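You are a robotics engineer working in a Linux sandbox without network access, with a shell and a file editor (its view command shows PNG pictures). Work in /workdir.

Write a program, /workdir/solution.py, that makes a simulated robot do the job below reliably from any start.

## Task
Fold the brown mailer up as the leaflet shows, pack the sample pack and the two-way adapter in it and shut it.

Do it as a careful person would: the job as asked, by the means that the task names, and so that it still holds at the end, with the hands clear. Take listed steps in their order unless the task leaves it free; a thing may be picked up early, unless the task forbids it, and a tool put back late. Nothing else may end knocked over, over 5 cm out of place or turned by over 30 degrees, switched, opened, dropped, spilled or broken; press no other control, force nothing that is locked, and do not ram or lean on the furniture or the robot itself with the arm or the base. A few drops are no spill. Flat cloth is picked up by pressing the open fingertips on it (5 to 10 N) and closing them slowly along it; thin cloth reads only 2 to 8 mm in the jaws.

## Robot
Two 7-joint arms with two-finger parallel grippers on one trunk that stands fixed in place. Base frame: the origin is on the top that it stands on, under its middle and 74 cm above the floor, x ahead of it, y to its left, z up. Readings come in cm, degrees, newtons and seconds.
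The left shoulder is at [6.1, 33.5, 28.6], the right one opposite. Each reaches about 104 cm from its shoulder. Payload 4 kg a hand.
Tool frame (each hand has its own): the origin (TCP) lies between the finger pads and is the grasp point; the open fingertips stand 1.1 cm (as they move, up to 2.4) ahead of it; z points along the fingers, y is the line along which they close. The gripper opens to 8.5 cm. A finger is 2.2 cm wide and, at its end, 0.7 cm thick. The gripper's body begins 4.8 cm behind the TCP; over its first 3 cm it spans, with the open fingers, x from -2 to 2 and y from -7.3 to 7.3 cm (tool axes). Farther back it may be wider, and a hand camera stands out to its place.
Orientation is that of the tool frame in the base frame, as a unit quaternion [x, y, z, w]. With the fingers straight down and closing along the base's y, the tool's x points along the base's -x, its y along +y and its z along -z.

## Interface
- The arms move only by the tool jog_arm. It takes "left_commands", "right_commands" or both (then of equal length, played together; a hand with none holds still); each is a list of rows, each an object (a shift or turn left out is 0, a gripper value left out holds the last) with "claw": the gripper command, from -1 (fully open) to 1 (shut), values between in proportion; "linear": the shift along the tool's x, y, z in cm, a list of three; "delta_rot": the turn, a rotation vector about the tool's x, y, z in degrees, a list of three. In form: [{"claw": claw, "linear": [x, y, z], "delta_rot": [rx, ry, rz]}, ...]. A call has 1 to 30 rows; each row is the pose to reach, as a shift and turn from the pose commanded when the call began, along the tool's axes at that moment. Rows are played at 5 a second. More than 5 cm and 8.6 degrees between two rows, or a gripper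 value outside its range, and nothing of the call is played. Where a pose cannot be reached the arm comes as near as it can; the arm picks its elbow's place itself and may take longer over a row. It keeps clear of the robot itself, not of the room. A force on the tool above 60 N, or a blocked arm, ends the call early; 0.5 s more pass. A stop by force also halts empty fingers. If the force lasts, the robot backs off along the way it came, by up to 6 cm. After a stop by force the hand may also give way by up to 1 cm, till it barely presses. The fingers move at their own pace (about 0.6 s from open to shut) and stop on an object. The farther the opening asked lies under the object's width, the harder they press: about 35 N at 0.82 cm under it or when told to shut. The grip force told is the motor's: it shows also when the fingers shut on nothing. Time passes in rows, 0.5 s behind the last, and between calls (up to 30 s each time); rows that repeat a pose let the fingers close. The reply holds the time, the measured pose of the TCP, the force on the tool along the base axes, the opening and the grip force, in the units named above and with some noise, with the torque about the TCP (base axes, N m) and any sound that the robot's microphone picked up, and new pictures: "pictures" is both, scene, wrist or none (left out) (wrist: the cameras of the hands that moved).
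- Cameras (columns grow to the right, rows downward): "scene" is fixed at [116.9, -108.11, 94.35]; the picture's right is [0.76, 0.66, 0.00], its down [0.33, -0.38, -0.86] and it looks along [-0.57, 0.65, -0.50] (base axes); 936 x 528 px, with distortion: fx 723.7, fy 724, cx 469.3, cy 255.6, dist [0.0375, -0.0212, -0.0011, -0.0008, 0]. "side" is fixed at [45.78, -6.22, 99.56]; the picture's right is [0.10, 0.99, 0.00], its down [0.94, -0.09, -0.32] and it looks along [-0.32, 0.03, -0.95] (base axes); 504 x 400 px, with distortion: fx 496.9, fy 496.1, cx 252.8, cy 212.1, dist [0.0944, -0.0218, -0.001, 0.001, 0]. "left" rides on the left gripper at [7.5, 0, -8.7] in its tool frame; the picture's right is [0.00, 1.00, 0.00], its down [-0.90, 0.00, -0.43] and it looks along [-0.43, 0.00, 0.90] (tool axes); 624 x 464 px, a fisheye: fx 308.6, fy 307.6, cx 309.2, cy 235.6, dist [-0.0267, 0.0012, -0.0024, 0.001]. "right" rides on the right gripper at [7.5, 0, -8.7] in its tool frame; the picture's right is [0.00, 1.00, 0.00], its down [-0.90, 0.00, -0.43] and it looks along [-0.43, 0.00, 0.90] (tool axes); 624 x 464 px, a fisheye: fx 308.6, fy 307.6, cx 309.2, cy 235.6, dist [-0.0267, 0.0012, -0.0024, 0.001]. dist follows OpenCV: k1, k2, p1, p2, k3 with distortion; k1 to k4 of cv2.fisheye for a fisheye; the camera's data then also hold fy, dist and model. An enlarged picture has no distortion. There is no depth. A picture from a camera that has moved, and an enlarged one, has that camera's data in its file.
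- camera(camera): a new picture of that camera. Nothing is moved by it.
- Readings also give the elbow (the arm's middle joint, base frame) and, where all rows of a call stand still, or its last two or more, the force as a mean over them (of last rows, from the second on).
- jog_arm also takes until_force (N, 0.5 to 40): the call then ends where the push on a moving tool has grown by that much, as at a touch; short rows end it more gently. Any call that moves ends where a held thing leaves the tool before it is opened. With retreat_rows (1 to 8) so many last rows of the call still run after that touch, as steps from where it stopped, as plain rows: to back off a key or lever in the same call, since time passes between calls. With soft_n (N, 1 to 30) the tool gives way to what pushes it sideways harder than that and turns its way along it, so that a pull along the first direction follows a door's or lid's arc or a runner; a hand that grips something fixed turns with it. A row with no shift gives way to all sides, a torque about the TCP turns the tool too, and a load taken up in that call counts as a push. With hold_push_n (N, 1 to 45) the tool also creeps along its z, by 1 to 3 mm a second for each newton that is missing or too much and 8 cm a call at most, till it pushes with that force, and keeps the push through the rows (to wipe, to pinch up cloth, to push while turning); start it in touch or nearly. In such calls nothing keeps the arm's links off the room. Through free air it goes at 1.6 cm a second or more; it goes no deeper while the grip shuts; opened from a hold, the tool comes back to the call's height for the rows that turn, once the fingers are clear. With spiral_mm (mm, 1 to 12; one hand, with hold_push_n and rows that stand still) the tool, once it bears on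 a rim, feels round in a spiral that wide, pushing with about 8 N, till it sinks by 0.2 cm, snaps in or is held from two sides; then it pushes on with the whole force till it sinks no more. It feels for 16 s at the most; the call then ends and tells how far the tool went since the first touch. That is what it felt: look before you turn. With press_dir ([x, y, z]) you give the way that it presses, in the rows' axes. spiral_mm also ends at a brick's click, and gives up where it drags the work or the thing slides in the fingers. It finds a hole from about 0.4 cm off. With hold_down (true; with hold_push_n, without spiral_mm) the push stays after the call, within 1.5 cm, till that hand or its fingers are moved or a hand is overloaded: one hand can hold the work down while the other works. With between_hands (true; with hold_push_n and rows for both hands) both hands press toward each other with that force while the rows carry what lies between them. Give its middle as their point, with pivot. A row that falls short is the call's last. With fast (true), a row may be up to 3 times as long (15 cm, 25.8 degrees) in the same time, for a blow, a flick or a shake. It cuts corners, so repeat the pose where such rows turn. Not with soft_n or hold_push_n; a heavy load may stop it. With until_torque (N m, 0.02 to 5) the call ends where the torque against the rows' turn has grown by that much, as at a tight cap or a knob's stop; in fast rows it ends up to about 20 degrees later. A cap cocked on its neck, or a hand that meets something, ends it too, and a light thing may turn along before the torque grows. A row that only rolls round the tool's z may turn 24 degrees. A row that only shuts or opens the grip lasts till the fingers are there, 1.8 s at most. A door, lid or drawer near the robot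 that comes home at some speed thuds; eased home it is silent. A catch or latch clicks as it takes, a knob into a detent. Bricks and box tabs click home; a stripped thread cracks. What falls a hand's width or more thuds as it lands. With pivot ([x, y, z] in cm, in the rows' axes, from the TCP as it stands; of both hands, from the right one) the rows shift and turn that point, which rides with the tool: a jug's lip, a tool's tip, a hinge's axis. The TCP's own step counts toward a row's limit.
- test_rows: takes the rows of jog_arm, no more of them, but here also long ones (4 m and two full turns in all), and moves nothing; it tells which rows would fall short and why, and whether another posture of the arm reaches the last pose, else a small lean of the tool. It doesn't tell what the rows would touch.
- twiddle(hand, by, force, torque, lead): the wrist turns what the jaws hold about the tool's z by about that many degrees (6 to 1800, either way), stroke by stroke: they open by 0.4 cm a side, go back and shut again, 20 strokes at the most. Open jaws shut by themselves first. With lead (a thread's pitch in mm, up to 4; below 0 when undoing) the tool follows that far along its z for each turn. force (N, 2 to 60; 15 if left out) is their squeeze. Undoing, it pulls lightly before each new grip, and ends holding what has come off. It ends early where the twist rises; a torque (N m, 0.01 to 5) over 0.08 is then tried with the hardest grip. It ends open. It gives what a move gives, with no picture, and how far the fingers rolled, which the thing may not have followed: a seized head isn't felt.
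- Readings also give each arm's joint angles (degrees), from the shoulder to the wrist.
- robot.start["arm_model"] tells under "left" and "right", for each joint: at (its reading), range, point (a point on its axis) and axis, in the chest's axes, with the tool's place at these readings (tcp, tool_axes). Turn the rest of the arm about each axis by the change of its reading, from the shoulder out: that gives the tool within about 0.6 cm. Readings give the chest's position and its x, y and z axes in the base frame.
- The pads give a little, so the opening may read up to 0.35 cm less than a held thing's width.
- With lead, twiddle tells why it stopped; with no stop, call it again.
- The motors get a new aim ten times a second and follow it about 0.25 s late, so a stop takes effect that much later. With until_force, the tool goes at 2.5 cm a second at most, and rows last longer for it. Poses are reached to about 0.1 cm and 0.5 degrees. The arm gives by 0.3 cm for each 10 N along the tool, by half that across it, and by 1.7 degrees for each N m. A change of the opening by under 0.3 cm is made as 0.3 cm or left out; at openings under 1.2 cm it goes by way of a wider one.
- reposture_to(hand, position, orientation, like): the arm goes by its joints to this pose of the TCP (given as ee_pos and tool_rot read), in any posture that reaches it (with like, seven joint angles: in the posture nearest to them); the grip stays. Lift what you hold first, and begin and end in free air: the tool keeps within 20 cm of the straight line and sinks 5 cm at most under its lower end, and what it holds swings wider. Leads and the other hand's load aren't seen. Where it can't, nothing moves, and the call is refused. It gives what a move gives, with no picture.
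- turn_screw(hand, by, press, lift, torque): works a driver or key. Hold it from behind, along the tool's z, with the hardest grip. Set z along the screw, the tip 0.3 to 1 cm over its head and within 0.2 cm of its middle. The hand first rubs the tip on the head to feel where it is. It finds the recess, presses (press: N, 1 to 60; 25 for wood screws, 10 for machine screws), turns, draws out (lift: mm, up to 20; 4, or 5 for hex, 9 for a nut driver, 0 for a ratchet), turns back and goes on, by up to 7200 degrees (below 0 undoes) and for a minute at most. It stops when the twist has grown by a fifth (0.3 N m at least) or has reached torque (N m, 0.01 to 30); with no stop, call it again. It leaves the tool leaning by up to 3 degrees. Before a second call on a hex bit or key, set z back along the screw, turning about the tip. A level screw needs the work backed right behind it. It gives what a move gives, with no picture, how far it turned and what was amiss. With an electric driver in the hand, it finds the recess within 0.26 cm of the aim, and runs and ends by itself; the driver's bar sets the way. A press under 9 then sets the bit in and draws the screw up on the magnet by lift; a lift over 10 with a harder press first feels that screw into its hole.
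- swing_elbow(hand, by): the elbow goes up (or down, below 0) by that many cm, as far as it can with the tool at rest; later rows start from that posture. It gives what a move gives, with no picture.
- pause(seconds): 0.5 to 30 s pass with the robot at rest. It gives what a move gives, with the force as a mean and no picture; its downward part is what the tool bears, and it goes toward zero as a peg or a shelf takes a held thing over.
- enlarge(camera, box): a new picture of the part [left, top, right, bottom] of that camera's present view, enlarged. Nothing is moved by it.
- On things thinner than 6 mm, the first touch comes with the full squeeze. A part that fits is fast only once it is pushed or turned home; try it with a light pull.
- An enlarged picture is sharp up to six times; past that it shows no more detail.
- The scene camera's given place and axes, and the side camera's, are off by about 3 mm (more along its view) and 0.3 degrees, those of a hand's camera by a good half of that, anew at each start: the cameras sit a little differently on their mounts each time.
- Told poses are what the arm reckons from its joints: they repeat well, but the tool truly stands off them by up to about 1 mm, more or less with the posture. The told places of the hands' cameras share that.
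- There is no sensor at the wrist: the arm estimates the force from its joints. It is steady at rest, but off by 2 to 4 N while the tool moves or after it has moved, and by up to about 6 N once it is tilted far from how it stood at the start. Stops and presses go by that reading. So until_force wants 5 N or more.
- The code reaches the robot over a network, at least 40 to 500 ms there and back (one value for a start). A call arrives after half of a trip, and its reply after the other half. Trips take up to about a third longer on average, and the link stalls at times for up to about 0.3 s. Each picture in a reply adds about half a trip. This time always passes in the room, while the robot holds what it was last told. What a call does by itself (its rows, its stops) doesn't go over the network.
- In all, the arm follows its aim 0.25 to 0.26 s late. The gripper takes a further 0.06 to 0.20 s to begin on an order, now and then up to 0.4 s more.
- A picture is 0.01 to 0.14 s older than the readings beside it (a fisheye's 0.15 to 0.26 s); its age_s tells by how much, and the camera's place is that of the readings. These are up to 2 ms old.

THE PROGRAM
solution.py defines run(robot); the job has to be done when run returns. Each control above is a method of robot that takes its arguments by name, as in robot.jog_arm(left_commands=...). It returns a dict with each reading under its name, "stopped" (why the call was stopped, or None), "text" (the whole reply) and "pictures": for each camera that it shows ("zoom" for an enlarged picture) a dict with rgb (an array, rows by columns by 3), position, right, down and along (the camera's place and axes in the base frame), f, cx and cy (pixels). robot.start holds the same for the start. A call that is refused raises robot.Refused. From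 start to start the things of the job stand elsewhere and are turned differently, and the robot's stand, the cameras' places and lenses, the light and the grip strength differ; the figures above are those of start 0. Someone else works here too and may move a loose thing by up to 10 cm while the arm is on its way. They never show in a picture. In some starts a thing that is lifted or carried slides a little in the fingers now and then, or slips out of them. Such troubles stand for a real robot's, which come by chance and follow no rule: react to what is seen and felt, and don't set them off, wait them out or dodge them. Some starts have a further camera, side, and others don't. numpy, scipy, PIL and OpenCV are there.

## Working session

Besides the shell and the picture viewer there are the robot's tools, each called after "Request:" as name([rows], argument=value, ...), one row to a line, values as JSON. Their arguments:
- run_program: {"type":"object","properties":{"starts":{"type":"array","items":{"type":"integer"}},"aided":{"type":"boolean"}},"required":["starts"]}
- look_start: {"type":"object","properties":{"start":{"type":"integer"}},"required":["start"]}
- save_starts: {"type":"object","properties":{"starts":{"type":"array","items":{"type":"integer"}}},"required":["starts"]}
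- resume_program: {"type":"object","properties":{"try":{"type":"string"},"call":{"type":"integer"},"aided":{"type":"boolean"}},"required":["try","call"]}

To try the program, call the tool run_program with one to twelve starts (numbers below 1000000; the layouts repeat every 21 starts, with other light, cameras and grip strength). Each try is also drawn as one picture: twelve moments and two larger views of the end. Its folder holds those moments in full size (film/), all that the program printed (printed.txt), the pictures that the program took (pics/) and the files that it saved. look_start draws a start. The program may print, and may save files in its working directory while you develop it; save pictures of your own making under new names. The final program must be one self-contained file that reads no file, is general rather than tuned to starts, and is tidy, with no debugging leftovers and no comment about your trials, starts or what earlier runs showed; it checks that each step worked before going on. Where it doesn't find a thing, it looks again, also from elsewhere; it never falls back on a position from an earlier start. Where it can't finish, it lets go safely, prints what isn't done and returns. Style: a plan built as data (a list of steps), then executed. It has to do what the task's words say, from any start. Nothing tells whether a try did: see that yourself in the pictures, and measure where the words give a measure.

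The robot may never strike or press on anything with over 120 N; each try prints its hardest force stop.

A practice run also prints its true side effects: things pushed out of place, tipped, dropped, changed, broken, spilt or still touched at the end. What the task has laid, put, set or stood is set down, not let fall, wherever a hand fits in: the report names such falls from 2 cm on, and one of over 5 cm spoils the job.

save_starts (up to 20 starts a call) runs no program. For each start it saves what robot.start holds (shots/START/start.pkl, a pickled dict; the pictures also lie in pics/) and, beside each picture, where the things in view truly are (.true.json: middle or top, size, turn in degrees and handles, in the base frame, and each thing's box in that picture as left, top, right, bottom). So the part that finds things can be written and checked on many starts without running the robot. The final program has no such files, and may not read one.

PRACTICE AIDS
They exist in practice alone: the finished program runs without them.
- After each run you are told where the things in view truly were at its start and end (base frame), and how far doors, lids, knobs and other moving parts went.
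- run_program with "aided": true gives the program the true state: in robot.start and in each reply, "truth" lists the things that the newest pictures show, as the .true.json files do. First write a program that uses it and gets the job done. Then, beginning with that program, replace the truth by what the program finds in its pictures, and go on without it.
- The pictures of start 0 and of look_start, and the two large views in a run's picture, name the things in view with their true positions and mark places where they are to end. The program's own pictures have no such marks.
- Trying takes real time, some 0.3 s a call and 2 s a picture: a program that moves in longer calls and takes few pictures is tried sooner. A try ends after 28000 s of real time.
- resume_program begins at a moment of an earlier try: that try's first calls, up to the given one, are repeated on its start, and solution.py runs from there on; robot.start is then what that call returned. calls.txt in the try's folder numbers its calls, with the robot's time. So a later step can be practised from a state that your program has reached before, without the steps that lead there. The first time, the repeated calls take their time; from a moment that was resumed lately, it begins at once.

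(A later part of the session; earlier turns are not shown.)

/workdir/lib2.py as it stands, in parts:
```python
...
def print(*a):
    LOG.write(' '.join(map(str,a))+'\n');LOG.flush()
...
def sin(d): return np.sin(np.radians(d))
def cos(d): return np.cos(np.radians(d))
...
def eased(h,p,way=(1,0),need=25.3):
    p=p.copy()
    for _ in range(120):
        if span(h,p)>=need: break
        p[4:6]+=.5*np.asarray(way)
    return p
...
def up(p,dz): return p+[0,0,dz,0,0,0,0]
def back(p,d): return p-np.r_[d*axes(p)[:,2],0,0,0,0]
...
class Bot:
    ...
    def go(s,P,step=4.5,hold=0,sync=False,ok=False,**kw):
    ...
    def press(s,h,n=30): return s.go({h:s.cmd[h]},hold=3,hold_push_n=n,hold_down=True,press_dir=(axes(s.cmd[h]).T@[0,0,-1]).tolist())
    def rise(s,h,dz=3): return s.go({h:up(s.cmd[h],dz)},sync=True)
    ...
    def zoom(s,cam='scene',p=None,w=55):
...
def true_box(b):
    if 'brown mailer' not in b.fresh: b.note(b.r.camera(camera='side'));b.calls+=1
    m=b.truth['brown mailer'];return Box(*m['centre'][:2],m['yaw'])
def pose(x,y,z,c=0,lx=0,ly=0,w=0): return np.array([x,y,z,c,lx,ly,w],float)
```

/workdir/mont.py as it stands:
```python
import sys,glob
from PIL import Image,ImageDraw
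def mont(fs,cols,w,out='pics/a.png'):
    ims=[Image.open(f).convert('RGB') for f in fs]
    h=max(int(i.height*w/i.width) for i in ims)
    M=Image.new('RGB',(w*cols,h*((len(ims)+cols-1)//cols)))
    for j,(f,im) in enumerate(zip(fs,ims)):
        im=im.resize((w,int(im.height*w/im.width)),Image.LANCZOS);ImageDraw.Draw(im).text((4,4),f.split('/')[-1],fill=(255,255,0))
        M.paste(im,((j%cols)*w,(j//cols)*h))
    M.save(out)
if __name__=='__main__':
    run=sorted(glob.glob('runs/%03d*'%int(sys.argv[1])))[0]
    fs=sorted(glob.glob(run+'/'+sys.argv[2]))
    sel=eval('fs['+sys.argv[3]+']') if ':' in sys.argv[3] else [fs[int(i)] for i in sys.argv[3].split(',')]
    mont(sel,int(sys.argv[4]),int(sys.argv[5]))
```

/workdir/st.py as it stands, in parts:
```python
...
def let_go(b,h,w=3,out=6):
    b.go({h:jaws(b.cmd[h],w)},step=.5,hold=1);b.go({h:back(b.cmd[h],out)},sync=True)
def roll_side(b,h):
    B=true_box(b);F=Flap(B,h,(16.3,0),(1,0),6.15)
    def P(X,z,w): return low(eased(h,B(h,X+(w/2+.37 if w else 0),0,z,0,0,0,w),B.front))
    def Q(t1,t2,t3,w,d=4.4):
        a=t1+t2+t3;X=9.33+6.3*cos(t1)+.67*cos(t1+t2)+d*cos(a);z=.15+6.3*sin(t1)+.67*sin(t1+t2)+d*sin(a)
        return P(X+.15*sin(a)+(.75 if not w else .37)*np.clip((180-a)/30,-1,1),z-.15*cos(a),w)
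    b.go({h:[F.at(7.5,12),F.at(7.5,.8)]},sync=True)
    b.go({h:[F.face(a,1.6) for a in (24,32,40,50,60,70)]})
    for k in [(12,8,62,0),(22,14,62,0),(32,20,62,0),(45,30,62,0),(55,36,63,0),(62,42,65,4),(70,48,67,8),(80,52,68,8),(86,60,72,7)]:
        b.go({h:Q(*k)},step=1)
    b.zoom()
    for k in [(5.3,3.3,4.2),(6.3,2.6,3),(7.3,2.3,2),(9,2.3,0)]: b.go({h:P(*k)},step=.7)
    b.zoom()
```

View /workdir/start0/pics/000_scene.png

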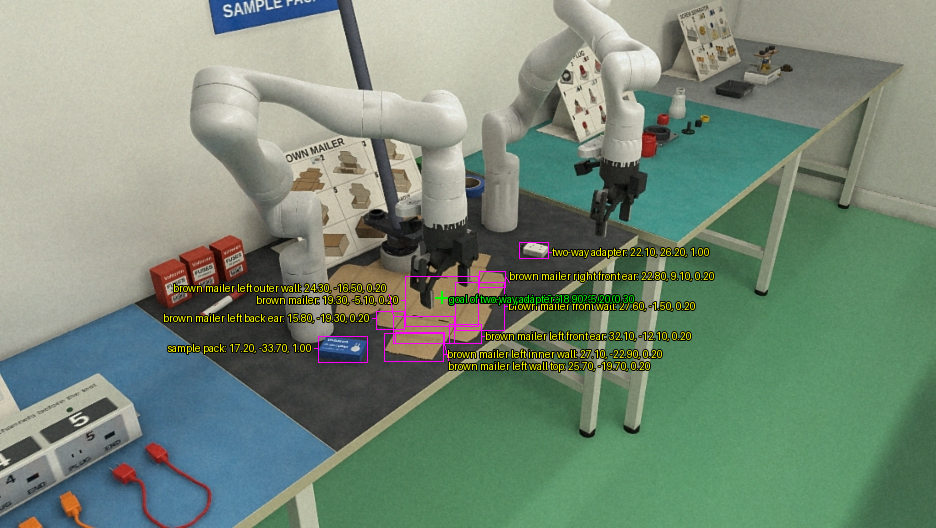

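```bash
cd /workdir && ls runs runs/016* runs/016*/pics && cat runs/016*/log.txt && cat runs/015*/calls.txt | cut -c1-100 | head -100
```

```text
runs:
002_start12
003_start13
004_start13
005_start13
006_start13
007_start13
008_start13
009_start13
010_start13
011_start13
012_start13
013_start13
014_start13
015_start13
016_start13

runs/016_start13:
calls.txt
film
film.png
log.txt
pics
printed.txt
solution.py

runs/016_start13/pics:
105_side.json
105_side.png
109_scene.json
109_scene.png
110_zoom.json
110_zoom.png
111_side.json
111_side.png
120_zoom.json
120_zoom.png
121_side.json
121_side.png
135_zoom.json
135_zoom.png
136_side.json
136_side.png
141_zoom.json
141_zoom.png
142_side.json
142_side.png
#1 t175 let_go bw=22 b@[35.8, 0.0, 0.2] 94/0 fw=83 lbe=84 lfe=84 liw=27 rbe=80 rfe=82 riw=27 s@[0.7, -21.6, 1.0] -39/0 t@[13.0, 21.1, 1.0] 81/0
  Z#4 bw=22 fw=82 lbe=84 lfe=84 liw=27 rbe=80 rfe=82 riw=26
#8 t186 stroke R e(0.0 0.0 -0.0) F(0 -2 -0) w0.3 lbe=90
#9 t189 stroke R e(-0.3 -0.0 0.2) F(-8 -3 7) w0.3 bw=82 rbe=67
#10 t190 press R e(-0.3 -0.0 0.2) F(-8 -4 13) w0.3 
  Z#13 bw=82 fw=82 lbe=90 lfe=84 liw=27 rbe=68
#16 t198 roll_side riw=60 row=3 rwt=11
#17 t199 roll_side riw=62 row=14
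#18 t200 roll_side riw=63 row=25
#19 t201 roll_side riw=75
#20 t202 roll_side riw=41 row=6
#22 t204 roll_side rwt=-1
  Z#26 bw=82 lbe=90 lfe=84 rbe=68 rfe=82 riw=41 row=6
#28 t209 roll_side rbe=80
#29 t210 roll_side rfe=85
#30 t211 roll_side lbe=89
#31 t212 roll_side L e(0.1 0.1 0.1) F(1 1 -0) w0.3 rbe=87 rfe=91
  Z#32 bw=83 lbe=89 lfe=84 liw=27 rbe=87 rfe=91 riw=40 row=6
1 5.0 s jog_arm
2 7.7 s jog_arm
3 9.1 s jog_arm
4 11.1 s jog_arm
5 13.9 s jog_arm
6 17.5 s jog_arm
7 18.9 s jog_arm
8 22.5 s jog_arm
9 27.1 s pause
10 28.9 s jog_arm
11 31.9 s jog_arm
12 32.9 s jog_arm
13 35.1 s jog_arm
14 35.9 s jog_arm
15 38.3 s jog_arm
16 40.7 s jog_arm
17 42.7 s jog_arm
18 43.9 s jog_arm
19 47.4 s jog_arm
20 49.8 s jog_arm
21 51.2 s jog_arm
22 53.4 s jog_arm
23 55.0 s jog_arm
24 56.8 s jog_arm
25 58.2 s jog_arm
26 59.8 s jog_arm
27 64.4 s pause
28 68.2 s jog_arm
29 69.9 s jog_arm
30 72.5 s jog_arm
31 76.1 s jog_arm
32 77.5 s jog_arm
33 81.2 s jog_arm
34 85.8 s pause
35 87.6 s jog_arm
36 89.4 s jog_arm
37 92.0 s jog_arm
38 96.2 s jog_arm
39 97.6 s jog_arm
40 99.0 s jog_arm
41 100.2 s jog_arm
42 101.0 s jog_arm
43 103.2 s jog_arm
44 105.4 s jog_arm
45 106.8 s jog_arm
46 109.0 s jog_arm
47 110.6 s jog_arm
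48 112.4 s jog_arm
49 113.8 s jog_arm
50 115.4 s jog_arm
51 120.0 s pause
52 123.8 s jog_arm
53 125.9 s jog_arm
54 127.2 s jog_arm
55 129.2 s jog_arm
56 131.8 s jog_arm
57 135.4 s jog_arm
58 136.9 s jog_arm
59 140.5 s jog_arm
60 145.1 s pause
61 146.9 s jog_arm
62 148.8 s jog_arm
63 151.4 s jog_arm
64 155.7 s jog_arm
65 157.1 s jog_arm
66 158.3 s jog_arm
67 160.5 s jog_arm
68 161.5 s jog_arm
69 164.2 s jog_arm
70 165.4 s jog_arm
71 166.7 s jog_arm
72 167.9 s jog_arm
73 169.1 s jog_arm
74 170.3 s jog_arm
75 171.5 s jog_arm
76 171.6 s camera
77 171.8 s enlarge
78 171.9 s camera
```

```bash
cd /workdir && python3 mont.py 16 'pics/*zoom.png' 0: 2 780
```

```text
(no output)
```

View /workdir/pics/a.png

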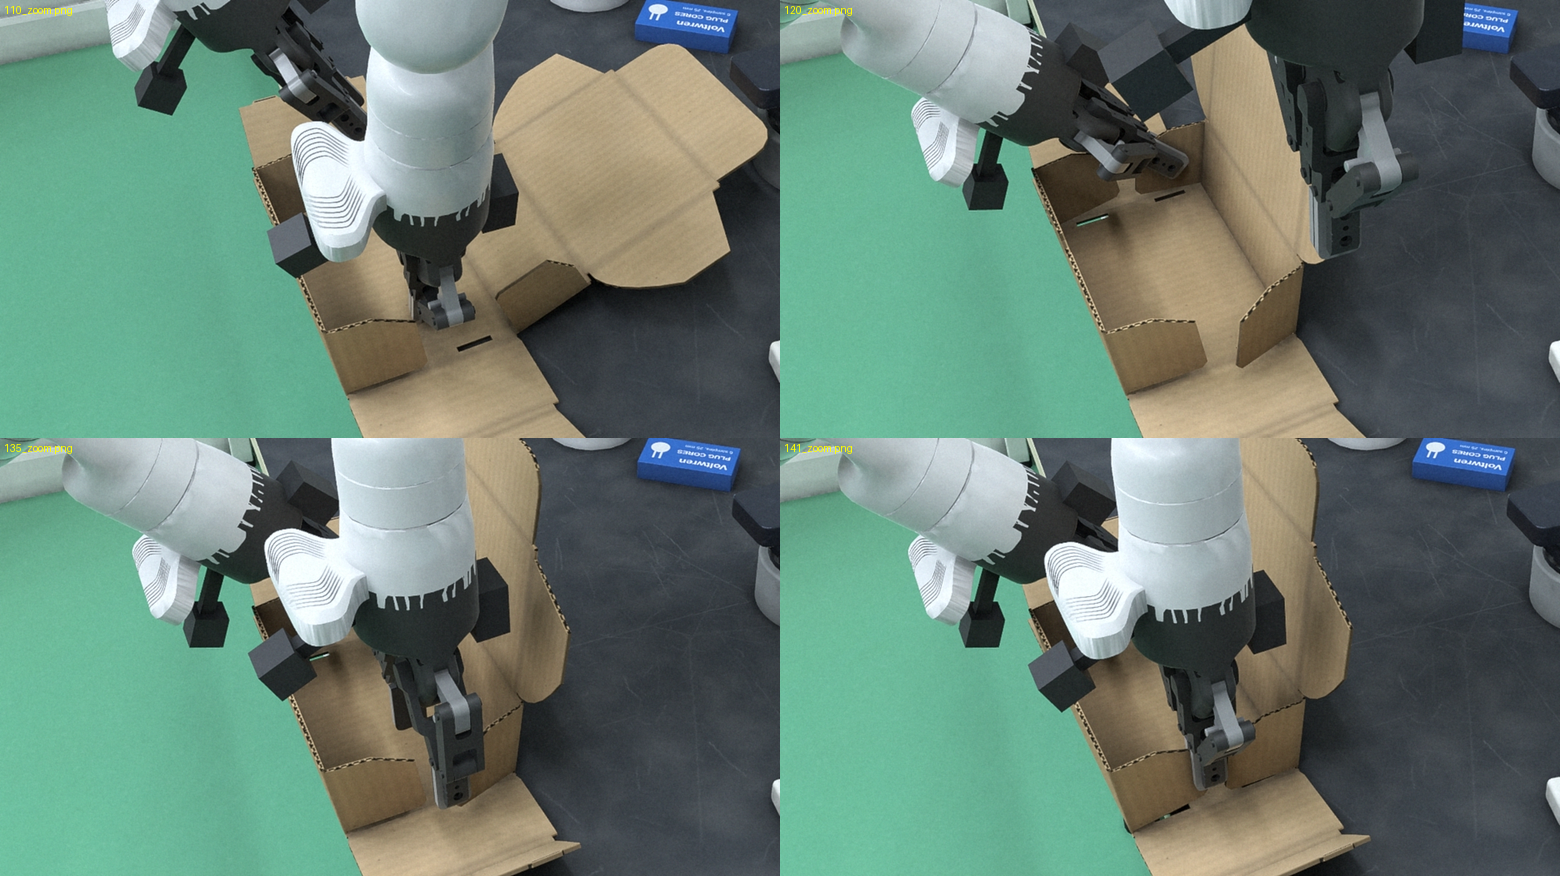

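```bash
cd /workdir
cat >> st.py <<'E'
def ear_pose(B,h,a,w=0,out=0,rel=38):
    u,s=3.6,3.1
    return back(B(h,9.05,5.9+u*cos(a)-s*sin(a),.15+u*sin(a)+s*cos(a),0,0,90-a-rel,w),out-1.6)
def take_ear(b,B,h,a,rel=38):
    b.go({h:[ear_pose(B,h,a,3.5,8,rel)]},sync=True);b.go({h:ear_pose(B,h,a,3.5,0,rel)});b.go({h:ear_pose(B,h,a,0,0,rel)},step=.5,hold=2)
def swing(b,B,h,a0,a1,rel=38): b.go({h:[ear_pose(B,h,a,0,0,rel) for a in np.linspace(a0,a1,int(abs(a1-a0)/6)+2)[1:]]})
E
cat > m.py <<'E'
def run(robot):
    b=Bot(robot);b.cmd[-1][6]=0;b.cmd[1][6]=0
    b.rise(1,3);b.go({1:up(b.cmd[1],10)},sync=True)
    B=true_box(b);a=b.truth['back wall']['now'];print(a)
    take_ear(b,B,1,a);let_go(b,-1,3,8);b.go({-1:pose(32,-24,22)},sync=True);swing(b,B,1,a,86);b.press(1,12);b.zoom();roll_side(b,-1)
E
cat lib2.py st.py m.py > solution.py
```

```text
(no output)
```

Request:
resume_program(try="015_start13", call=78, aided=true)

```text
start 13: the program ran to its end; ended at 206 s after 32 calls; force stops 0; side effects: mailer right back ear is still touched; mailer left side is still touched; mailer left inner is still touched; picture: runs/017_start13/film.png
truly, at the start (base frame, cm): brown mailer middle [23.5, -3.8, 0.2], turned 87.0 degrees; sample pack middle [0.7, -21.6, 1.0], turned -39.0 degrees; brown mailer inside top [23.1, -3.8, 0.3], turned 87.0 degrees; two-way adapter middle [13.0, 21.1, 1.0], turned 81.0 degrees; brown mailer right front ear middle [32.9, 7.3, 0.2], turned to -0.0 degrees (shut 90.0, open 0.0); brown mailer left front ear middle [31.8, -15.9, 0.2], turned to -0.0 degrees (shut 90.0, open 0.0); brown mailer right inner wall middle [24.4, 15.6, 0.2], turned to 0.0 degrees (shut 90.0, open 0.0); brown mailer right wall top middle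 [24.3, 12.1, 0.2], turned to 0.0 degrees (shut 90.0, open 0.0); brown mailer right outer wall middle [24.1, 8.7, 0.2], turned to -0.0 degrees (shut 90.0, open 0.0); brown mailer front wall middle [32.5, -4.3, 0.2], turned to 0.0 degrees (shut 90.0, open 0.0); brown mailer left inner wall middle [22.5, -23.2, 0.2], turned to 0.0 degrees (shut 90.0, open 0.0); brown mailer left wall top middle [22.7, -19.8, 0.2], turned to 0.0 degrees (shut 90.0, open 0.0); brown mailer left outer wall middle [22.8, -16.3, 0.2], turned to -0.0 degrees (shut 90.0, open 0.0); brown mailer right back ear middle [15.1, 8.2, 0.2], turned to 0.0 degrees (shut 90.0, open 0.0); brown mailer back wall middle [14.4, -3.4, 0.2], turned to -0.0 degrees (shut 90.0, open 0.0); brown mailer left back ear middle [14.0, -15.0, 0.2], turned to 0.0 degrees (shut 90.0, open 0.0)
truly, at the end (base frame, cm): brown mailer middle [35.9, 0.0, 0.2], turned 94.0 degrees; sample pack middle [0.7, -21.6, 1.0], turned -39.0 degrees; brown mailer inside top [35.5, 0.0, 0.3], turned 94.0 degrees; two-way adapter middle [13.0, 21.1, 1.0], turned 81.0 degrees; brown mailer left inner wall middle [36.4, -8.6, 3.7], turned to 123.8 degrees (shut 90.0, open 0.0); brown mailer left outer wall middle [36.5, -9.3, 3.3], turned to 90.5 degrees (shut 90.0, open 0.0); brown mailer right back ear middle [31.8, 8.8, 3.3], turned to 89.9 degrees (shut 90.0, open 0.0); brown mailer left wall top middle [36.5, -8.9, 6.7], turned to 54.4 degrees (shut 90.0, open 0.0); brown mailer left back ear middle [33.0, -9.2, 3.3], turned to 90.0 degrees (shut 90.0, open 0.0); brown mailer left front ear middle [40.1, -8.7, 3.5], turned to 90.0 degrees (shut 90.0, open 0.0); brown mailer right outer wall middle [35.0, 12.5, 0.2], turned to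 0.1 degrees (shut 90.0, open 0.0); brown mailer right front ear middle [38.9, 9.6, 3.5], turned to 82.1 degrees (shut 90.0, open 0.0); brown mailer right wall top middle [34.8, 16.0, 0.2], turned to 1.1 degrees (shut 90.0, open 0.0); brown mailer right lid wing middle [28.5, 10.1, 12.2], turned to 0.0 degrees (shut 90.0, open 0.0); brown mailer back wall middle [29.8, -0.4, 3.3], turned to 86.4 degrees (shut 90.0, open 0.0); brown mailer left lid wing middle [29.9, -10.9, 12.2], turned to 0.2 degrees (shut 90.0, open 0.0)
truly, parts that move: brown mailer right front ear turns from 90 (shut) to 0 (open) degrees: -0 at the start, -0 to 82.2 on the way, 82.1 at the end; brown mailer left front ear turns from 90 (shut) to 0 (open) degrees: -0 at the start, -0 to 90 on the way, 90 at the end; brown mailer right inner wall turns from 90 (shut) to 0 (open) degrees: 0 at the start, 0 to 26.5 on the way, 26.5 at the end; brown mailer right wall top turns from 90 (shut) to 0 (open) degrees: 0 at the start, 0 to 1.2 on the way, 1.1 at the end; brown mailer right outer wall turns from 90 (shut) to 0 (open) degrees: -0 at the start, -0 to 0.5 on the way, 0.1 at the end; brown mailer front wall turns from 90 (shut) to 0 (open) degrees: 0 at the start, 0 to 82.6 on the way, 82.4 at the end; brown mailer left inner wall turns from 90 (shut) to 0 (open) degrees: 0 at the start, 0 to 134.5 on the way, 123.8 at the end; brown mailer left wall top turns from 90 (shut) to 0 (open) degrees: 0 at the start, 0 to 54.4 on the way, 54.4 at the end
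```

```bash
cd /workdir && cat runs/017*/log.txt; python3 mont.py 17 'pics/*zoom.png' 1: 2 600
```

```text
#1 t173 rise bw=67 b@[35.7, 0.0, 0.2] 94/0 fw=82 lbe=88 lfe=84 liw=27 rbe=75 rfe=82 s@[0.7, -21.6, 1.0] -39/0 t@[13.0, 21.1, 1.0] 81/0
67.6
#5 t179 take_ear L e(-0.0 -0.0 -0.1) F(0 1 -1) w0.3 rbe=90
#6 t181 let_go lbe=84
#7 t182 let_go riw=26
#9 t185 swing L e(0.0 0.0 -0.0) F(-0 1 4) w0.3 bw=86
#10 t187 press L e(0.0 0.0 -0.1) F(-0 2 11) w0.3 
  Z#12 bw=86 fw=82 lbe=84 rbe=90 rfe=82 riw=26
#15 t191 roll_side liw=60 low=3 lwt=11
#16 t192 roll_side liw=63 low=14
#17 t193 roll_side low=25
#18 t194 roll_side liw=65 low=36
#19 t195 roll_side liw=73 low=49
#20 t196 roll_side liw=81 low=60
#21 t198 roll_side lbe=87 liw=90 low=69
#22 t199 roll_side lfe=87 liw=99 low=78
#23 t200 roll_side lbe=90 lfe=90 liw=104 low=90
#24 t201 roll_side liw=119 lwt=10
  Z#25 bw=86 lbe=89 lfe=89 liw=119 low=89 lwt=10 rbe=90 rfe=82
#27 t203 roll_side liw=128
#28 t204 roll_side liw=134 low=90 lwt=14
#29 t205 roll_side R e(-0.1 0.3 0.2) F(-1 5 2) w2.3 liw=131 lwt=28
#30 t206 roll_side R e(-0.1 -0.0 0.0) F(-1 1 -1) w1.1 liw=125 lwt=52
  Z#31 bw=86 lbe=90 lfe=90 liw=125 low=90 lwt=52 rbe=90 rfe=82
```

View /workdir/pics/a.png

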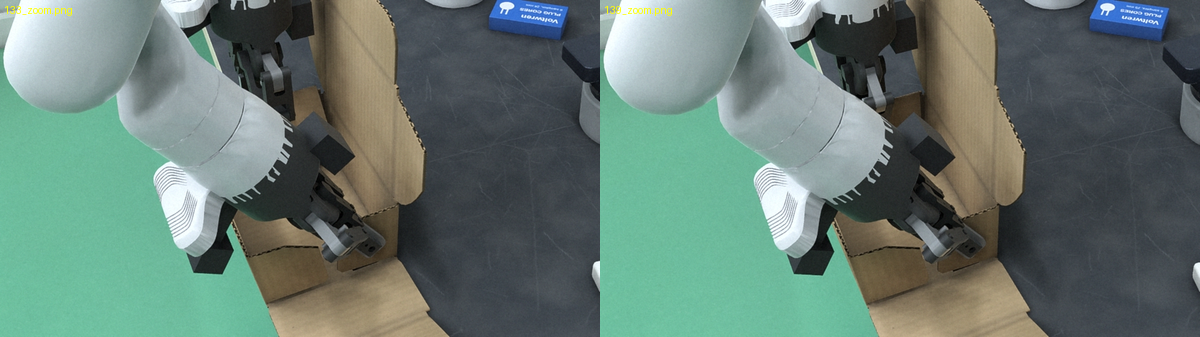

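```bash
cd /workdir
cat > m.py <<'E'
def run(robot):
    b=Bot(robot);b.cmd[-1][6]=0;b.cmd[1][6]=0
    B=true_box(b);h=-1
    P=lambda X,z,w:B(h,X,0,z,0,0,0,w)
    for k in [(9,2.4,1.6),(9,1.9,1.6),(9,1.4,1.6),(9,2.4,1.6),(9,2.4,1.2),(9,1.9,1.2),(9,1.4,1.2),(9,2.4,1.2),(9,2.4,.8),(9,1.9,.8),(9,1.4,.8),(9,1.4,2),(8.6,1.4,3)]:
        print(k);b.go({h:P(*k)},step=.5,hold=1)
    b.zoom()
E
cat lib2.py st.py m.py > solution.py; tail -3 runs/017*/calls.txt
```

```text
108 206.1 s jog_arm
109 206.2 s enlarge
110 206.4 s camera
```

Request:
resume_program(try="017_start13", call=110, aided=true)

```text
start 13: the program ran to its end; ended at 222 s after 16 calls; force stops 0; side effects: mailer right back ear is still touched; mailer left inner is still touched; picture: runs/018_start13/film.png
truly, at the start (base frame, cm): brown mailer middle [23.5, -3.8, 0.2], turned 87.0 degrees; sample pack middle [0.7, -21.6, 1.0], turned -39.0 degrees; brown mailer inside top [23.1, -3.8, 0.3], turned 87.0 degrees; two-way adapter middle [13.0, 21.1, 1.0], turned 81.0 degrees; brown mailer right front ear middle [32.9, 7.3, 0.2], turned to -0.0 degrees (shut 90.0, open 0.0); brown mailer left front ear middle [31.8, -15.9, 0.2], turned to -0.0 degrees (shut 90.0, open 0.0); brown mailer right inner wall middle [24.4, 15.6, 0.2], turned to 0.0 degrees (shut 90.0, open 0.0); brown mailer right wall top middle [24.3, 12.1, 0.2], turned to 0.0 degrees (shut 90.0, open 0.0); brown mailer right outer wall middle [24.1, 8.7, 0.2], turned to -0.0 degrees (shut 90.0, open 0.0); brown mailer front wall middle [32.5, -4.3, 0.2], turned to 0.0 degrees (shut 90.0, open 0.0); brown mailer left inner wall middle [22.5, -23.2, 0.2], turned to 0.0 degrees (shut 90.0, open 0.0); brown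 mailer left wall top middle [22.7, -19.8, 0.2], turned to 0.0 degrees (shut 90.0, open 0.0); brown mailer left outer wall middle [22.8, -16.3, 0.2], turned to -0.0 degrees (shut 90.0, open 0.0); brown mailer right back ear middle [15.1, 8.2, 0.2], turned to 0.0 degrees (shut 90.0, open 0.0); brown mailer back wall middle [14.4, -3.4, 0.2], turned to -0.0 degrees (shut 90.0, open 0.0); brown mailer left back ear middle [14.0, -15.0, 0.2], turned to 0.0 degrees (shut 90.0, open 0.0)
truly, at the end (base frame, cm): brown mailer middle [35.7, -0.2, 0.2], turned 93.0 degrees; sample pack middle [0.7, -21.6, 1.0], turned -39.0 degrees; brown mailer inside top [35.3, -0.2, 0.3], turned 93.0 degrees; two-way adapter middle [13.0, 21.1, 1.0], turned 81.0 degrees; brown mailer left inner wall middle [36.1, -8.1, 4.0], turned to 113.2 degrees (shut 90.0, open 0.0); brown mailer left outer wall middle [36.2, -9.5, 3.3], turned to 89.3 degrees (shut 90.0, open 0.0); brown mailer right back ear middle [31.8, 8.7, 3.3], turned to 88.6 degrees (shut 90.0, open 0.0); brown mailer left wall top middle [36.2, -9.3, 6.7], turned to 48.1 degrees (shut 90.0, open 0.0); brown mailer left front ear middle [39.8, -9.0, 3.5], turned to 89.4 degrees (shut 90.0, open 0.0); brown mailer left back ear middle [32.7, -9.4, 3.3], turned to 89.5 degrees (shut 90.0, open 0.0); brown mailer right outer wall middle [35.1, 12.3, 0.2], turned to 0.8 degrees (shut 90.0, open 0.0); brown mailer right front ear middle [39.0, 9.3, 3.5], turned to 82.1 degrees (shut 90.0, open 0.0); brown mailer right wall top middle [34.9, 15.8, 0.3], turned to 1.1 degrees (shut 90.0, open 0.0); brown mailer right lid wing middle [28.5, 10.0, 12.2], turned to 0.0 degrees (shut 90.0, open 0.0); brown mailer back wall middle [29.6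, -0.5, 3.3], turned to 86.4 degrees (shut 90.0, open 0.0); brown mailer front wall middle [42.0, 0.1, 3.3], turned to 82.8 degrees (shut 90.0, open 0.0)
truly, parts that move: brown mailer right front ear turns from 90 (shut) to 0 (open) degrees: -0 at the start, -0 to 82.2 on the way, 82.1 at the end; brown mailer left front ear turns from 90 (shut) to 0 (open) degrees: -0 at the start, -0 to 90 on the way, 89.4 at the end; brown mailer right inner wall turns from 90 (shut) to 0 (open) degrees: 0 at the start, 0 to 26.5 on the way, 26.4 at the end; brown mailer right wall top turns from 90 (shut) to 0 (open) degrees: 0 at the start, 0 to 1.2 on the way, 1.1 at the end; brown mailer right outer wall turns from 90 (shut) to 0 (open) degrees: -0 at the start, -0 to 1.4 on the way, 0.8 at the end; brown mailer front wall turns from 90 (shut) to 0 (open) degrees: 0 at the start, 0 to 82.8 on the way, 82.8 at the end; brown mailer left inner wall turns from 90 (shut) to 0 (open) degrees: 0 at the start, 0 to 134.5 on the way, 113.2 at the end; brown mailer left wall top turns from 90 (shut) to 0 (open) degrees: 0 at the start, 0 to 60.1 on the way, 48.1 at the end
```

```bash
cd /workdir && cat runs/018*/log.txt
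```

```text
(9, 2.4, 1.6)
#1 t208 run bw=86 b@[35.9, 0.0, 0.2] 94/0 lbe=90 lfe=90 liw=123 low=90 lwt=51 rbe=90 rfe=82 s@[0.7, -21.6, 1.0] -39/0 t@[13.0, 21.1, 1.0] 81/0
(9, 1.9, 1.6)
(9, 1.4, 1.6)
(9, 2.4, 1.6)
(9, 2.4, 1.2)
(9, 1.9, 1.2)
#6 t213 run lwt=53
(9, 1.4, 1.2)
#7 t214 run fw=83
(9, 2.4, 1.2)
#8 t215 run R e(-0.1 -0.1 -0.1) F(-2 2 -4) w1.3 riw=26
(9, 2.4, 0.8)
#9 t217 run R e(0.1 -0.1 0.0) F(0 -2 -2) w1.0 lwt=57
(9, 1.9, 0.8)
#10 t218 run R e(0.1 -0.2 0.1) F(0 -4 -2) w1.0 liw=120 lwt=59
(9, 1.4, 0.8)
#11 t219 run R e(0.1 -0.2 0.6) F(-2 -5 8) w1.0 
(9, 1.4, 2)
#12 t220 run lwt=52
(8.6, 1.4, 3)
#13 t221 run liw=113 lwt=48
  Z#15 bw=86 fw=83 lbe=90 lfe=89 liw=113 low=89 lwt=48 rbe=89 rfe=82
```

```bash
cd /workdir
python3 - <<'E'
s=open('st.py').read()
a=s.index('def roll_side');b=s.index('def ear_pose')
s=s[:a]+'''def roll_side(b,h):
    B=true_box(b)
    def P(X,z,w=0,l=0): return eased(h,B(h,X+(w/2+.75)*cos(l),0,z-(w/2+.75)*sin(l),0,l,0,w),B.front)
    A=lambda t,w=0,l=25:P(9.33+7.8*cos(t),.15+7.8*sin(t),w,l)
    b.go({h:[P(24,12,0,25),P(23.5,1.2,0,25)]},sync=True)
    b.go({h:[P(17.2,1.2,0,25)]},step=1)
    for k in [(15,25,35),(45,55,65)]: b.go({h:[A(t) for t in k]})
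    b.go({h:[A(75,0,20),A(85,2,15),A(95,4,10)]},step=1)
    for k in [(7.5,7.4,4,5),(6.6,6.8,4),(6.2,6,3.5),(6.3,5,2.7),(6.7,4,2.1),(7.2,3,1.6),(7.75,2.3,1),(7.75,1.8,1),(7.2,1.8,2.4),(7,8,2.8)]: b.go({h:P(*k)},step=.5)
    b.zoom()
'''+s[b:]
open('st.py','w').write(s)
E
cat > m.py <<'E'
def run(robot):
    b=Bot(robot);b.cmd[1][6]=0
    roll_side(b,-1)
E
cat lib2.py st.py m.py > solution.py
```

```text
(no output)
```

Request:
resume_program(try="017_start13", call=91, aided=true)

```text
start 13: the program ran to its end; ended at 213 s after 18 calls; force stops 0; side effects: mailer right back ear is still touched; mailer left inner is still touched; picture: runs/019_start13/film.png
truly, at the start (base frame, cm): brown mailer middle [23.5, -3.8, 0.2], turned 87.0 degrees; sample pack middle [0.7, -21.6, 1.0], turned -39.0 degrees; brown mailer inside top [23.1, -3.8, 0.3], turned 87.0 degrees; two-way adapter middle [13.0, 21.1, 1.0], turned 81.0 degrees; brown mailer right front ear middle [32.9, 7.3, 0.2], turned to -0.0 degrees (shut 90.0, open 0.0); brown mailer left front ear middle [31.8, -15.9, 0.2], turned to -0.0 degrees (shut 90.0, open 0.0); brown mailer right inner wall middle [24.4, 15.6, 0.2], turned to 0.0 degrees (shut 90.0, open 0.0); brown mailer right wall top middle [24.3, 12.1, 0.2], turned to 0.0 degrees (shut 90.0, open 0.0); brown mailer right outer wall middle [24.1, 8.7, 0.2], turned to -0.0 degrees (shut 90.0, open 0.0); brown mailer front wall middle [32.5, -4.3, 0.2], turned to 0.0 degrees (shut 90.0, open 0.0); brown mailer left inner wall middle [22.5, -23.2, 0.2], turned to 0.0 degrees (shut 90.0, open 0.0); brown mailer left wall top middle [22.7, -19.8, 0.2], turned to 0.0 degrees (shut 90.0, open 0.0); brown mailer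 left outer wall middle [22.8, -16.3, 0.2], turned to -0.0 degrees (shut 90.0, open 0.0); brown mailer right back ear middle [15.1, 8.2, 0.2], turned to 0.0 degrees (shut 90.0, open 0.0); brown mailer back wall middle [14.4, -3.4, 0.2], turned to -0.0 degrees (shut 90.0, open 0.0); brown mailer left back ear middle [14.0, -15.0, 0.2], turned to 0.0 degrees (shut 90.0, open 0.0)
truly, at the end (base frame, cm): brown mailer middle [35.8, 0.0, 0.2], turned 94.0 degrees; sample pack middle [0.7, -21.6, 1.0], turned -39.0 degrees; brown mailer inside top [35.4, 0.0, 0.3], turned 94.0 degrees; two-way adapter middle [13.0, 21.1, 1.0], turned 81.0 degrees; brown mailer right back ear middle [31.8, 8.8, 3.3], turned to 89.7 degrees (shut 90.0, open 0.0); brown mailer left inner wall middle [36.4, -7.9, 7.6], turned to 89.4 degrees (shut 90.0, open 0.0); brown mailer left wall top middle [36.5, -10.9, 6.6], turned to 2.8 degrees (shut 90.0, open 0.0); brown mailer right outer wall middle [35.0, 12.5, 0.2], turned to 0.1 degrees (shut 90.0, open 0.0); brown mailer right front ear middle [39.0, 9.6, 3.5], turned to 82.1 degrees (shut 90.0, open 0.0); brown mailer left outer wall middle [36.5, -10.1, 3.2], turned to 75.7 degrees (shut 90.0, open 0.0); brown mailer left lid wing middle [29.9, -10.9, 12.2], turned to 0.1 degrees (shut 90.0, open 0.0); brown mailer left front ear middle [40.2, -8.9, 3.5], turned to 86.5 degrees (shut 90.0, open 0.0); brown mailer left back ear middle [33.0, -9.3, 3.3], turned to 87.7 degrees (shut 90.0, open 0.0); brown mailer right wall top middle [34.8, 16.0, 0.2], turned to 1.1 degrees (shut 90.0, open 0.0); brown mailer right lid wing middle [28.5, 10.1, 12.2], turned to 0.0 degrees (shut 90.0, open 0.0); brown mailer back wall middle [29.8, -0.3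, 3.3], turned to 86.4 degrees (shut 90.0, open 0.0)
truly, parts that move: brown mailer right front ear turns from 90 (shut) to 0 (open) degrees: -0 at the start, -0 to 82.2 on the way, 82.1 at the end; brown mailer left front ear turns from 90 (shut) to 0 (open) degrees: -0 at the start, -0 to 90.1 on the way, 86.5 at the end; brown mailer right inner wall turns from 90 (shut) to 0 (open) degrees: 0 at the start, 0 to 26.5 on the way, 26.5 at the end; brown mailer right wall top turns from 90 (shut) to 0 (open) degrees: 0 at the start, 0 to 1.2 on the way, 1.1 at the end; brown mailer right outer wall turns from 90 (shut) to 0 (open) degrees: -0 at the start, -0 to 0.5 on the way, 0.1 at the end; brown mailer front wall turns from 90 (shut) to 0 (open) degrees: 0 at the start, 0 to 82.6 on the way, 82.4 at the end; brown mailer left inner wall turns from 90 (shut) to 0 (open) degrees: 0 at the start, 0 to 134.7 on the way, 89.4 at the end; brown mailer left wall top turns from 90 (shut) to 0 (open) degrees: 0 at the start, 0 to 12.3 on the way, 2.8 at the end
```

```bash
cd /workdir && cat runs/019*/log.txt
```

```text
#1 t189 roll_side bw=86 b@[35.8, 0.1, 0.2] 94/0 fw=82 liw=27 rbe=90 rfe=82 riw=26 s@[0.7, -21.6, 1.0] -39/0 t@[13.0, 21.1, 1.0] 81/0
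#2 t191 roll_side R e(0.1 -0.2 0.7) F(-0 -9 17) w0.0 lbe=84 lfe=84 liw=72
#3 t192 roll_side liw=63 low=22 lwt=10
#4 t194 roll_side liw=56 low=53 lwt=8
#5 t195 roll_side lbe=89 lfe=88 liw=53 low=84 lwt=7
#6 t197 roll_side R e(-0.0 0.0 0.2) F(-1 -3 4) w4.0 lfe=90 liw=62 low=90 lwt=11
#7 t198 roll_side R e(0.0 0.1 0.3) F(-0 -2 5) w4.2 liw=68 lwt=12
#8 t199 roll_side R e(-0.0 0.1 0.3) F(-1 -1 5) w3.9 liw=82 low=89
#9 t201 roll_side R e(0.0 0.1 0.5) F(-3 -2 11) w3.2 liw=120 lwt=9
#10 t202 roll_side R e(0.1 0.3 0.7) F(-3 0 15) w3.6 liw=135 lwt=7
#11 t204 roll_side R e(0.0 0.2 0.3) F(-2 0 6) w4.6 lfe=88 liw=118 low=84 lwt=5
#12 t206 roll_side R e(0.0 0.4 0.5) F(-1 -1 2) w4.8  stopped in row 2 (right hand): the held thing left the tool; the commanded pose is now the measured one
#13 t207 roll_side R e(0.0 0.3 0.5) F(-1 -1 3) w5.3  stopped in row 3 (right hand): the held thing left the tool; the commanded pose is now the measured one
#14 t209 roll_side R e(0.0 0.1 0.0) F(0 0 3) w6.0 
#15 t212 roll_side lfe=86 liw=89 low=76 lwt=3
  Z#17 bw=86 lbe=88 lfe=86 liw=89 low=76 lwt=3 rbe=90 rfe=82
```

```bash
cd /workdir
cat > m.py <<'E'
def run(robot):
    b=Bot(robot);b.cmd[-1][6]=0;b.cmd[1][6]=0
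    B=true_box(b);h=-1
    P=lambda X,z,w,l=35:B(h,X,2.3*l/35,z,0,0,-l,w)
    b.go({h:P(8.7,2.6,2.2,0)},step=.5,hold=1);b.go({h:P(8.7,3.2,2.2)},step=.5)
    for k in [(8.7,2.7,2.2),(8.7,2.3,2.2),(8.7,1.9,2.2),(8.7,1.5,2.2),(8.85,1.5,1.7),(9,1.5,1.3),(9,1.5,.9),(9,1.2,1.3),(9,1.2,.9),(8.8,2.5,2),(8.6,3,3)]:
        print(k);b.go({h:P(*k)},step=.5,hold=2)
        if k==(9,1.5,.9): b.zoom()
    b.zoom()
E
cat lib2.py st.py m.py > solution.py
```

```text
(no output)
```

Request:
resume_program(try="017_start13", call=110, aided=true)

```text
start 13: the program ran to its end; ended at 227 s after 18 calls; force stops 0; side effects: mailer right back ear is still touched; mailer left inner is still touched; picture: runs/020_start13/film.png
truly, at the start (base frame, cm): brown mailer middle [23.5, -3.8, 0.2], turned 87.0 degrees; sample pack middle [0.7, -21.6, 1.0], turned -39.0 degrees; brown mailer inside top [23.1, -3.8, 0.3], turned 87.0 degrees; two-way adapter middle [13.0, 21.1, 1.0], turned 81.0 degrees; brown mailer right front ear middle [32.9, 7.3, 0.2], turned to -0.0 degrees (shut 90.0, open 0.0); brown mailer left front ear middle [31.8, -15.9, 0.2], turned to -0.0 degrees (shut 90.0, open 0.0); brown mailer right inner wall middle [24.4, 15.6, 0.2], turned to 0.0 degrees (shut 90.0, open 0.0); brown mailer right wall top middle [24.3, 12.1, 0.2], turned to 0.0 degrees (shut 90.0, open 0.0); brown mailer right outer wall middle [24.1, 8.7, 0.2], turned to -0.0 degrees (shut 90.0, open 0.0); brown mailer front wall middle [32.5, -4.3, 0.2], turned to 0.0 degrees (shut 90.0, open 0.0); brown mailer left inner wall middle [22.5, -23.2, 0.2], turned to 0.0 degrees (shut 90.0, open 0.0); brown mailer left wall top middle [22.7, -19.8, 0.2], turned to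 0.0 degrees (shut 90.0, open 0.0); brown mailer left outer wall middle [22.8, -16.3, 0.2], turned to -0.0 degrees (shut 90.0, open 0.0); brown mailer right back ear middle [15.1, 8.2, 0.2], turned to 0.0 degrees (shut 90.0, open 0.0); brown mailer back wall middle [14.4, -3.4, 0.2], turned to -0.0 degrees (shut 90.0, open 0.0); brown mailer left back ear middle [14.0, -15.0, 0.2], turned to 0.0 degrees (shut 90.0, open 0.0)
truly, at the end (base frame, cm): brown mailer middle [35.5, -0.2, 0.2], turned 92.0 degrees; sample pack middle [0.7, -21.6, 1.0], turned -39.0 degrees; brown mailer inside top [35.1, -0.2, 0.3], turned 92.0 degrees; two-way adapter middle [13.0, 21.1, 1.0], turned 81.0 degrees; brown mailer left inner wall middle [35.8, -7.9, 4.1], turned to 111.0 degrees (shut 90.0, open 0.0); brown mailer right back ear middle [31.8, 8.7, 3.3], turned to 87.8 degrees (shut 90.0, open 0.0); brown mailer left outer wall middle [35.8, -9.6, 3.3], turned to 89.0 degrees (shut 90.0, open 0.0); brown mailer left wall top middle [35.8, -9.4, 6.7], turned to 46.1 degrees (shut 90.0, open 0.0); brown mailer left back ear middle [32.4, -9.4, 3.3], turned to 89.4 degrees (shut 90.0, open 0.0); brown mailer left front ear middle [39.5, -9.1, 3.5], turned to 89.3 degrees (shut 90.0, open 0.0); brown mailer right outer wall middle [35.2, 12.3, 0.2], turned to 0.2 degrees (shut 90.0, open 0.0); brown mailer right front ear middle [39.0, 9.2, 3.5], turned to 82.1 degrees (shut 90.0, open 0.0); brown mailer right wall top middle [35.1, 15.7, 0.2], turned to 1.1 degrees (shut 90.0, open 0.0); brown mailer right lid wing middle [28.6, 10.1, 12.2], turned to 0.0 degrees (shut 90.0, open 0.0); brown mailer back wall middle [29.5, -0.4, 3.3], turned to 86.4 degrees (shut 90.0, open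 0.0); brown mailer left lid wing middle [29.2, -11.0, 12.2], turned to 0.1 degrees (shut 90.0, open 0.0)
truly, parts that move: brown mailer right front ear turns from 90 (shut) to 0 (open) degrees: -0 at the start, -0 to 82.1 on the way, 82.1 at the end; brown mailer left front ear turns from 90 (shut) to 0 (open) degrees: -0 at the start, -0 to 90.1 on the way, 89.3 at the end; brown mailer right inner wall turns from 90 (shut) to 0 (open) degrees: 0 at the start, 0 to 26.4 on the way, 26.4 at the end; brown mailer right wall top turns from 90 (shut) to 0 (open) degrees: 0 at the start, 0 to 1.1 on the way, 1.1 at the end; brown mailer right outer wall turns from 90 (shut) to 0 (open) degrees: -0 at the start, -0 to 0.2 on the way, 0.2 at the end; brown mailer front wall turns from 90 (shut) to 0 (open) degrees: 0 at the start, 0 to 0 on the way, 0 at the end; brown mailer left inner wall turns from 90 (shut) to 0 (open) degrees: 0 at the start, 0 to 124.1 on the way, 111 at the end; brown mailer left wall top turns from 90 (shut) to 0 (open) degrees: 0 at the start, 0 to 60.1 on the way, 46.1 at the end
```

```bash
cd /workdir && cat runs/020*/log.txt
```

```text
#1 t208 run bw=86 b@[35.9, 0.0, 0.2] 94/0 lbe=90 lfe=90 liw=121 low=90 lwt=43 rbe=90 rfe=82 s@[0.7, -21.6, 1.0] -39/0 t@[13.0, 21.1, 1.0] 81/0
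#2 t210 run b@[35.6, -0.2, 0.2] 92/0 lwt=39 rbe=88
(8.7, 2.7, 2.2)
#3 t211 run lwt=42
(8.7, 2.3, 2.2)
#4 t212 run liw=124
(8.7, 1.9, 2.2)
(8.7, 1.5, 2.2)
#6 t215 run R e(0.1 0.0 0.2) F(-2 0 5) w2.3 lwt=43 riw=26
(8.85, 1.5, 1.7)
#7 t217 run lwt=50 stopped in row 3 (right hand): the held thing left the tool; the commanded pose is now the measured one
(9, 1.5, 1.3)
#8 t219 run liw=122 lwt=53
(9, 1.5, 0.9)
#9 t220 run R e(0.1 -0.1 0.1) F(-0 0 2) w1.1 lwt=56
  Z#11 bw=86 lbe=90 lfe=90 liw=121 low=90 lwt=56 rbe=88 rfe=82 riw=26
(9, 1.2, 1.3)
#13 t222 run R e(0.1 -0.0 0.3) F(-2 -1 7) w1.4 liw=117 lwt=59
(9, 1.2, 0.9)
#14 t224 run R e(0.1 -0.1 0.3) F(-1 -2 8) w1.0 liw=119
(8.8, 2.5, 2)
#15 t225 run lwt=49
(8.6, 3, 3)
#16 t227 run liw=111 lwt=46
  Z#17 bw=86 lbe=89 lfe=89 liw=111 low=89 lwt=46 rbe=88 rfe=82
```

```bash
cd /workdir && cat > m.py <<'E'
def run(robot):
    b=Bot(robot);b.cmd[-1][6]=0;b.cmd[1][6]=0
    B=true_box(b);h=-1
    P=lambda X,z,w,l=35:B(h,X,2.3*l/35,z,0,0,-l,w)
    b.go({h:P(9,2.6,1.8,0)},step=.5,hold=1);b.go({h:P(9,2.4,1.8)},step=.5)
    for k in [(9,1,1.8)]+[(X,1,1.8) for X in np.arange(9.1,9.8,.07)]+[(9.3,1,1.8),(9.3,2,1.8),(8.6,3,3)]:
        b.go({h:P(*k)},step=.5,hold=1);t=b.truth;u,v,w=[t['left '+n]['now'] for n in ('outer wall','wall top','inner wall')]
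        print(np.round(k,2),u,v,w,'tab %.2f %.2f'%(9.33+6.3*cos(u)+.67*cos(u+v)+6.48*cos(u+v+w),.15+6.3*sin(u)+.67*sin(u+v)+6.48*sin(u+v+w)))
    b.zoom()
E
cat lib2.py st.py m.py > solution.py
```

```text
(no output)
```

Request:
resume_program(try="017_start13", call=110, aided=true)

```text
start 13: the program ran to its end; ended at 228 s after 20 calls; force stops 0; side effects: mailer right back ear is still touched; mailer left inner is still touched; picture: runs/021_start13/film.png
truly, at the start (base frame, cm): brown mailer middle [23.5, -3.8, 0.2], turned 87.0 degrees; sample pack middle [0.7, -21.6, 1.0], turned -39.0 degrees; brown mailer inside top [23.1, -3.8, 0.3], turned 87.0 degrees; two-way adapter middle [13.0, 21.1, 1.0], turned 81.0 degrees; brown mailer right front ear middle [32.9, 7.3, 0.2], turned to -0.0 degrees (shut 90.0, open 0.0); brown mailer left front ear middle [31.8, -15.9, 0.2], turned to -0.0 degrees (shut 90.0, open 0.0); brown mailer right inner wall middle [24.4, 15.6, 0.2], turned to 0.0 degrees (shut 90.0, open 0.0); brown mailer right wall top middle [24.3, 12.1, 0.2], turned to 0.0 degrees (shut 90.0, open 0.0); brown mailer right outer wall middle [24.1, 8.7, 0.2], turned to -0.0 degrees (shut 90.0, open 0.0); brown mailer front wall middle [32.5, -4.3, 0.2], turned to 0.0 degrees (shut 90.0, open 0.0); brown mailer left inner wall middle [22.5, -23.2, 0.2], turned to 0.0 degrees (shut 90.0, open 0.0); brown mailer left wall top middle [22.7, -19.8, 0.2], turned to 0.0 degrees (shut 90.0, open 0.0); brown mailer left outer wall middle [22.8, -16.3, 0.2], turned to -0.0 degrees (shut 90.0, open 0.0); brown mailer right back ear middle [15.1, 8.2, 0.2], turned to 0.0 degrees (shut 90.0, open 0.0); brown mailer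 back wall middle [14.4, -3.4, 0.2], turned to -0.0 degrees (shut 90.0, open 0.0); brown mailer left back ear middle [14.0, -15.0, 0.2], turned to 0.0 degrees (shut 90.0, open 0.0)
truly, at the end (base frame, cm): brown mailer middle [35.4, -0.4, 0.2], turned 91.0 degrees; sample pack middle [0.7, -21.6, 1.0], turned -39.0 degrees; brown mailer inside top [35.0, -0.4, 0.3], turned 91.0 degrees; two-way adapter middle [13.0, 21.1, 1.0], turned 81.0 degrees; brown mailer left inner wall middle [35.4, -8.0, 4.2], turned to 109.9 degrees (shut 90.0, open 0.0); brown mailer right back ear middle [31.8, 8.7, 3.3], turned to 86.4 degrees (shut 90.0, open 0.0); brown mailer left wall top middle [35.5, -9.6, 6.7], turned to 45.1 degrees (shut 90.0, open 0.0); brown mailer left outer wall middle [35.5, -9.8, 3.3], turned to 88.8 degrees (shut 90.0, open 0.0); brown mailer left front ear middle [39.1, -9.4, 3.5], turned to 89.3 degrees (shut 90.0, open 0.0); brown mailer left back ear middle [32.0, -9.5, 3.3], turned to 89.4 degrees (shut 90.0, open 0.0); brown mailer right outer wall middle [35.3, 12.1, 0.2], turned to 0.2 degrees (shut 90.0, open 0.0); brown mailer right front ear middle [39.0, 9.0, 3.5], turned to 82.1 degrees (shut 90.0, open 0.0); brown mailer right wall top middle [35.2, 15.6, 0.2], turned to 1.1 degrees (shut 90.0, open 0.0); brown mailer right lid wing middle [28.6, 10.1, 12.2], turned to 0.0 degrees (shut 90.0, open 0.0); brown mailer back wall middle [29.3, -0.5, 3.3], turned to 86.3 degrees (shut 90.0, open 0.0); brown mailer left lid wing middle [28.8, -11.0, 12.2], turned to 0.1 degrees (shut 90.0, open 0.0)
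truly, parts that move: brown mailer right front ear turns from 90 (shut) to 0 (open) degrees: -0 at the start, -0 to 82.1 on the way, 82.1 at the end; brown mailer left front ear turns from 90 (shut) to 0 (open) degrees: -0 at the start, -0 to 90 on the way, 89.3 at the end; brown mailer right inner wall turns from 90 (shut) to 0 (open) degrees: 0 at the start, 0 to 26.4 on the way, 26.4 at the end; brown mailer right wall top turns from 90 (shut) to 0 (open) degrees: 0 at the start, 0 to 1.1 on the way, 1.1 at the end; brown mailer right outer wall turns from 90 (shut) to 0 (open) degrees: -0 at the start, -0 to 0.2 on the way, 0.2 at the end; brown mailer front wall turns from 90 (shut) to 0 (open) degrees: 0 at the start, 0 to 82.7 on the way, 82.7 at the end; brown mailer left inner wall turns from 90 (shut) to 0 (open) degrees: 0 at the start, 0 to 124.1 on the way, 109.9 at the end; brown mailer left wall top turns from 90 (shut) to 0 (open) degrees: 0 at the start, 0 to 58.5 on the way, 45.1 at the end
```

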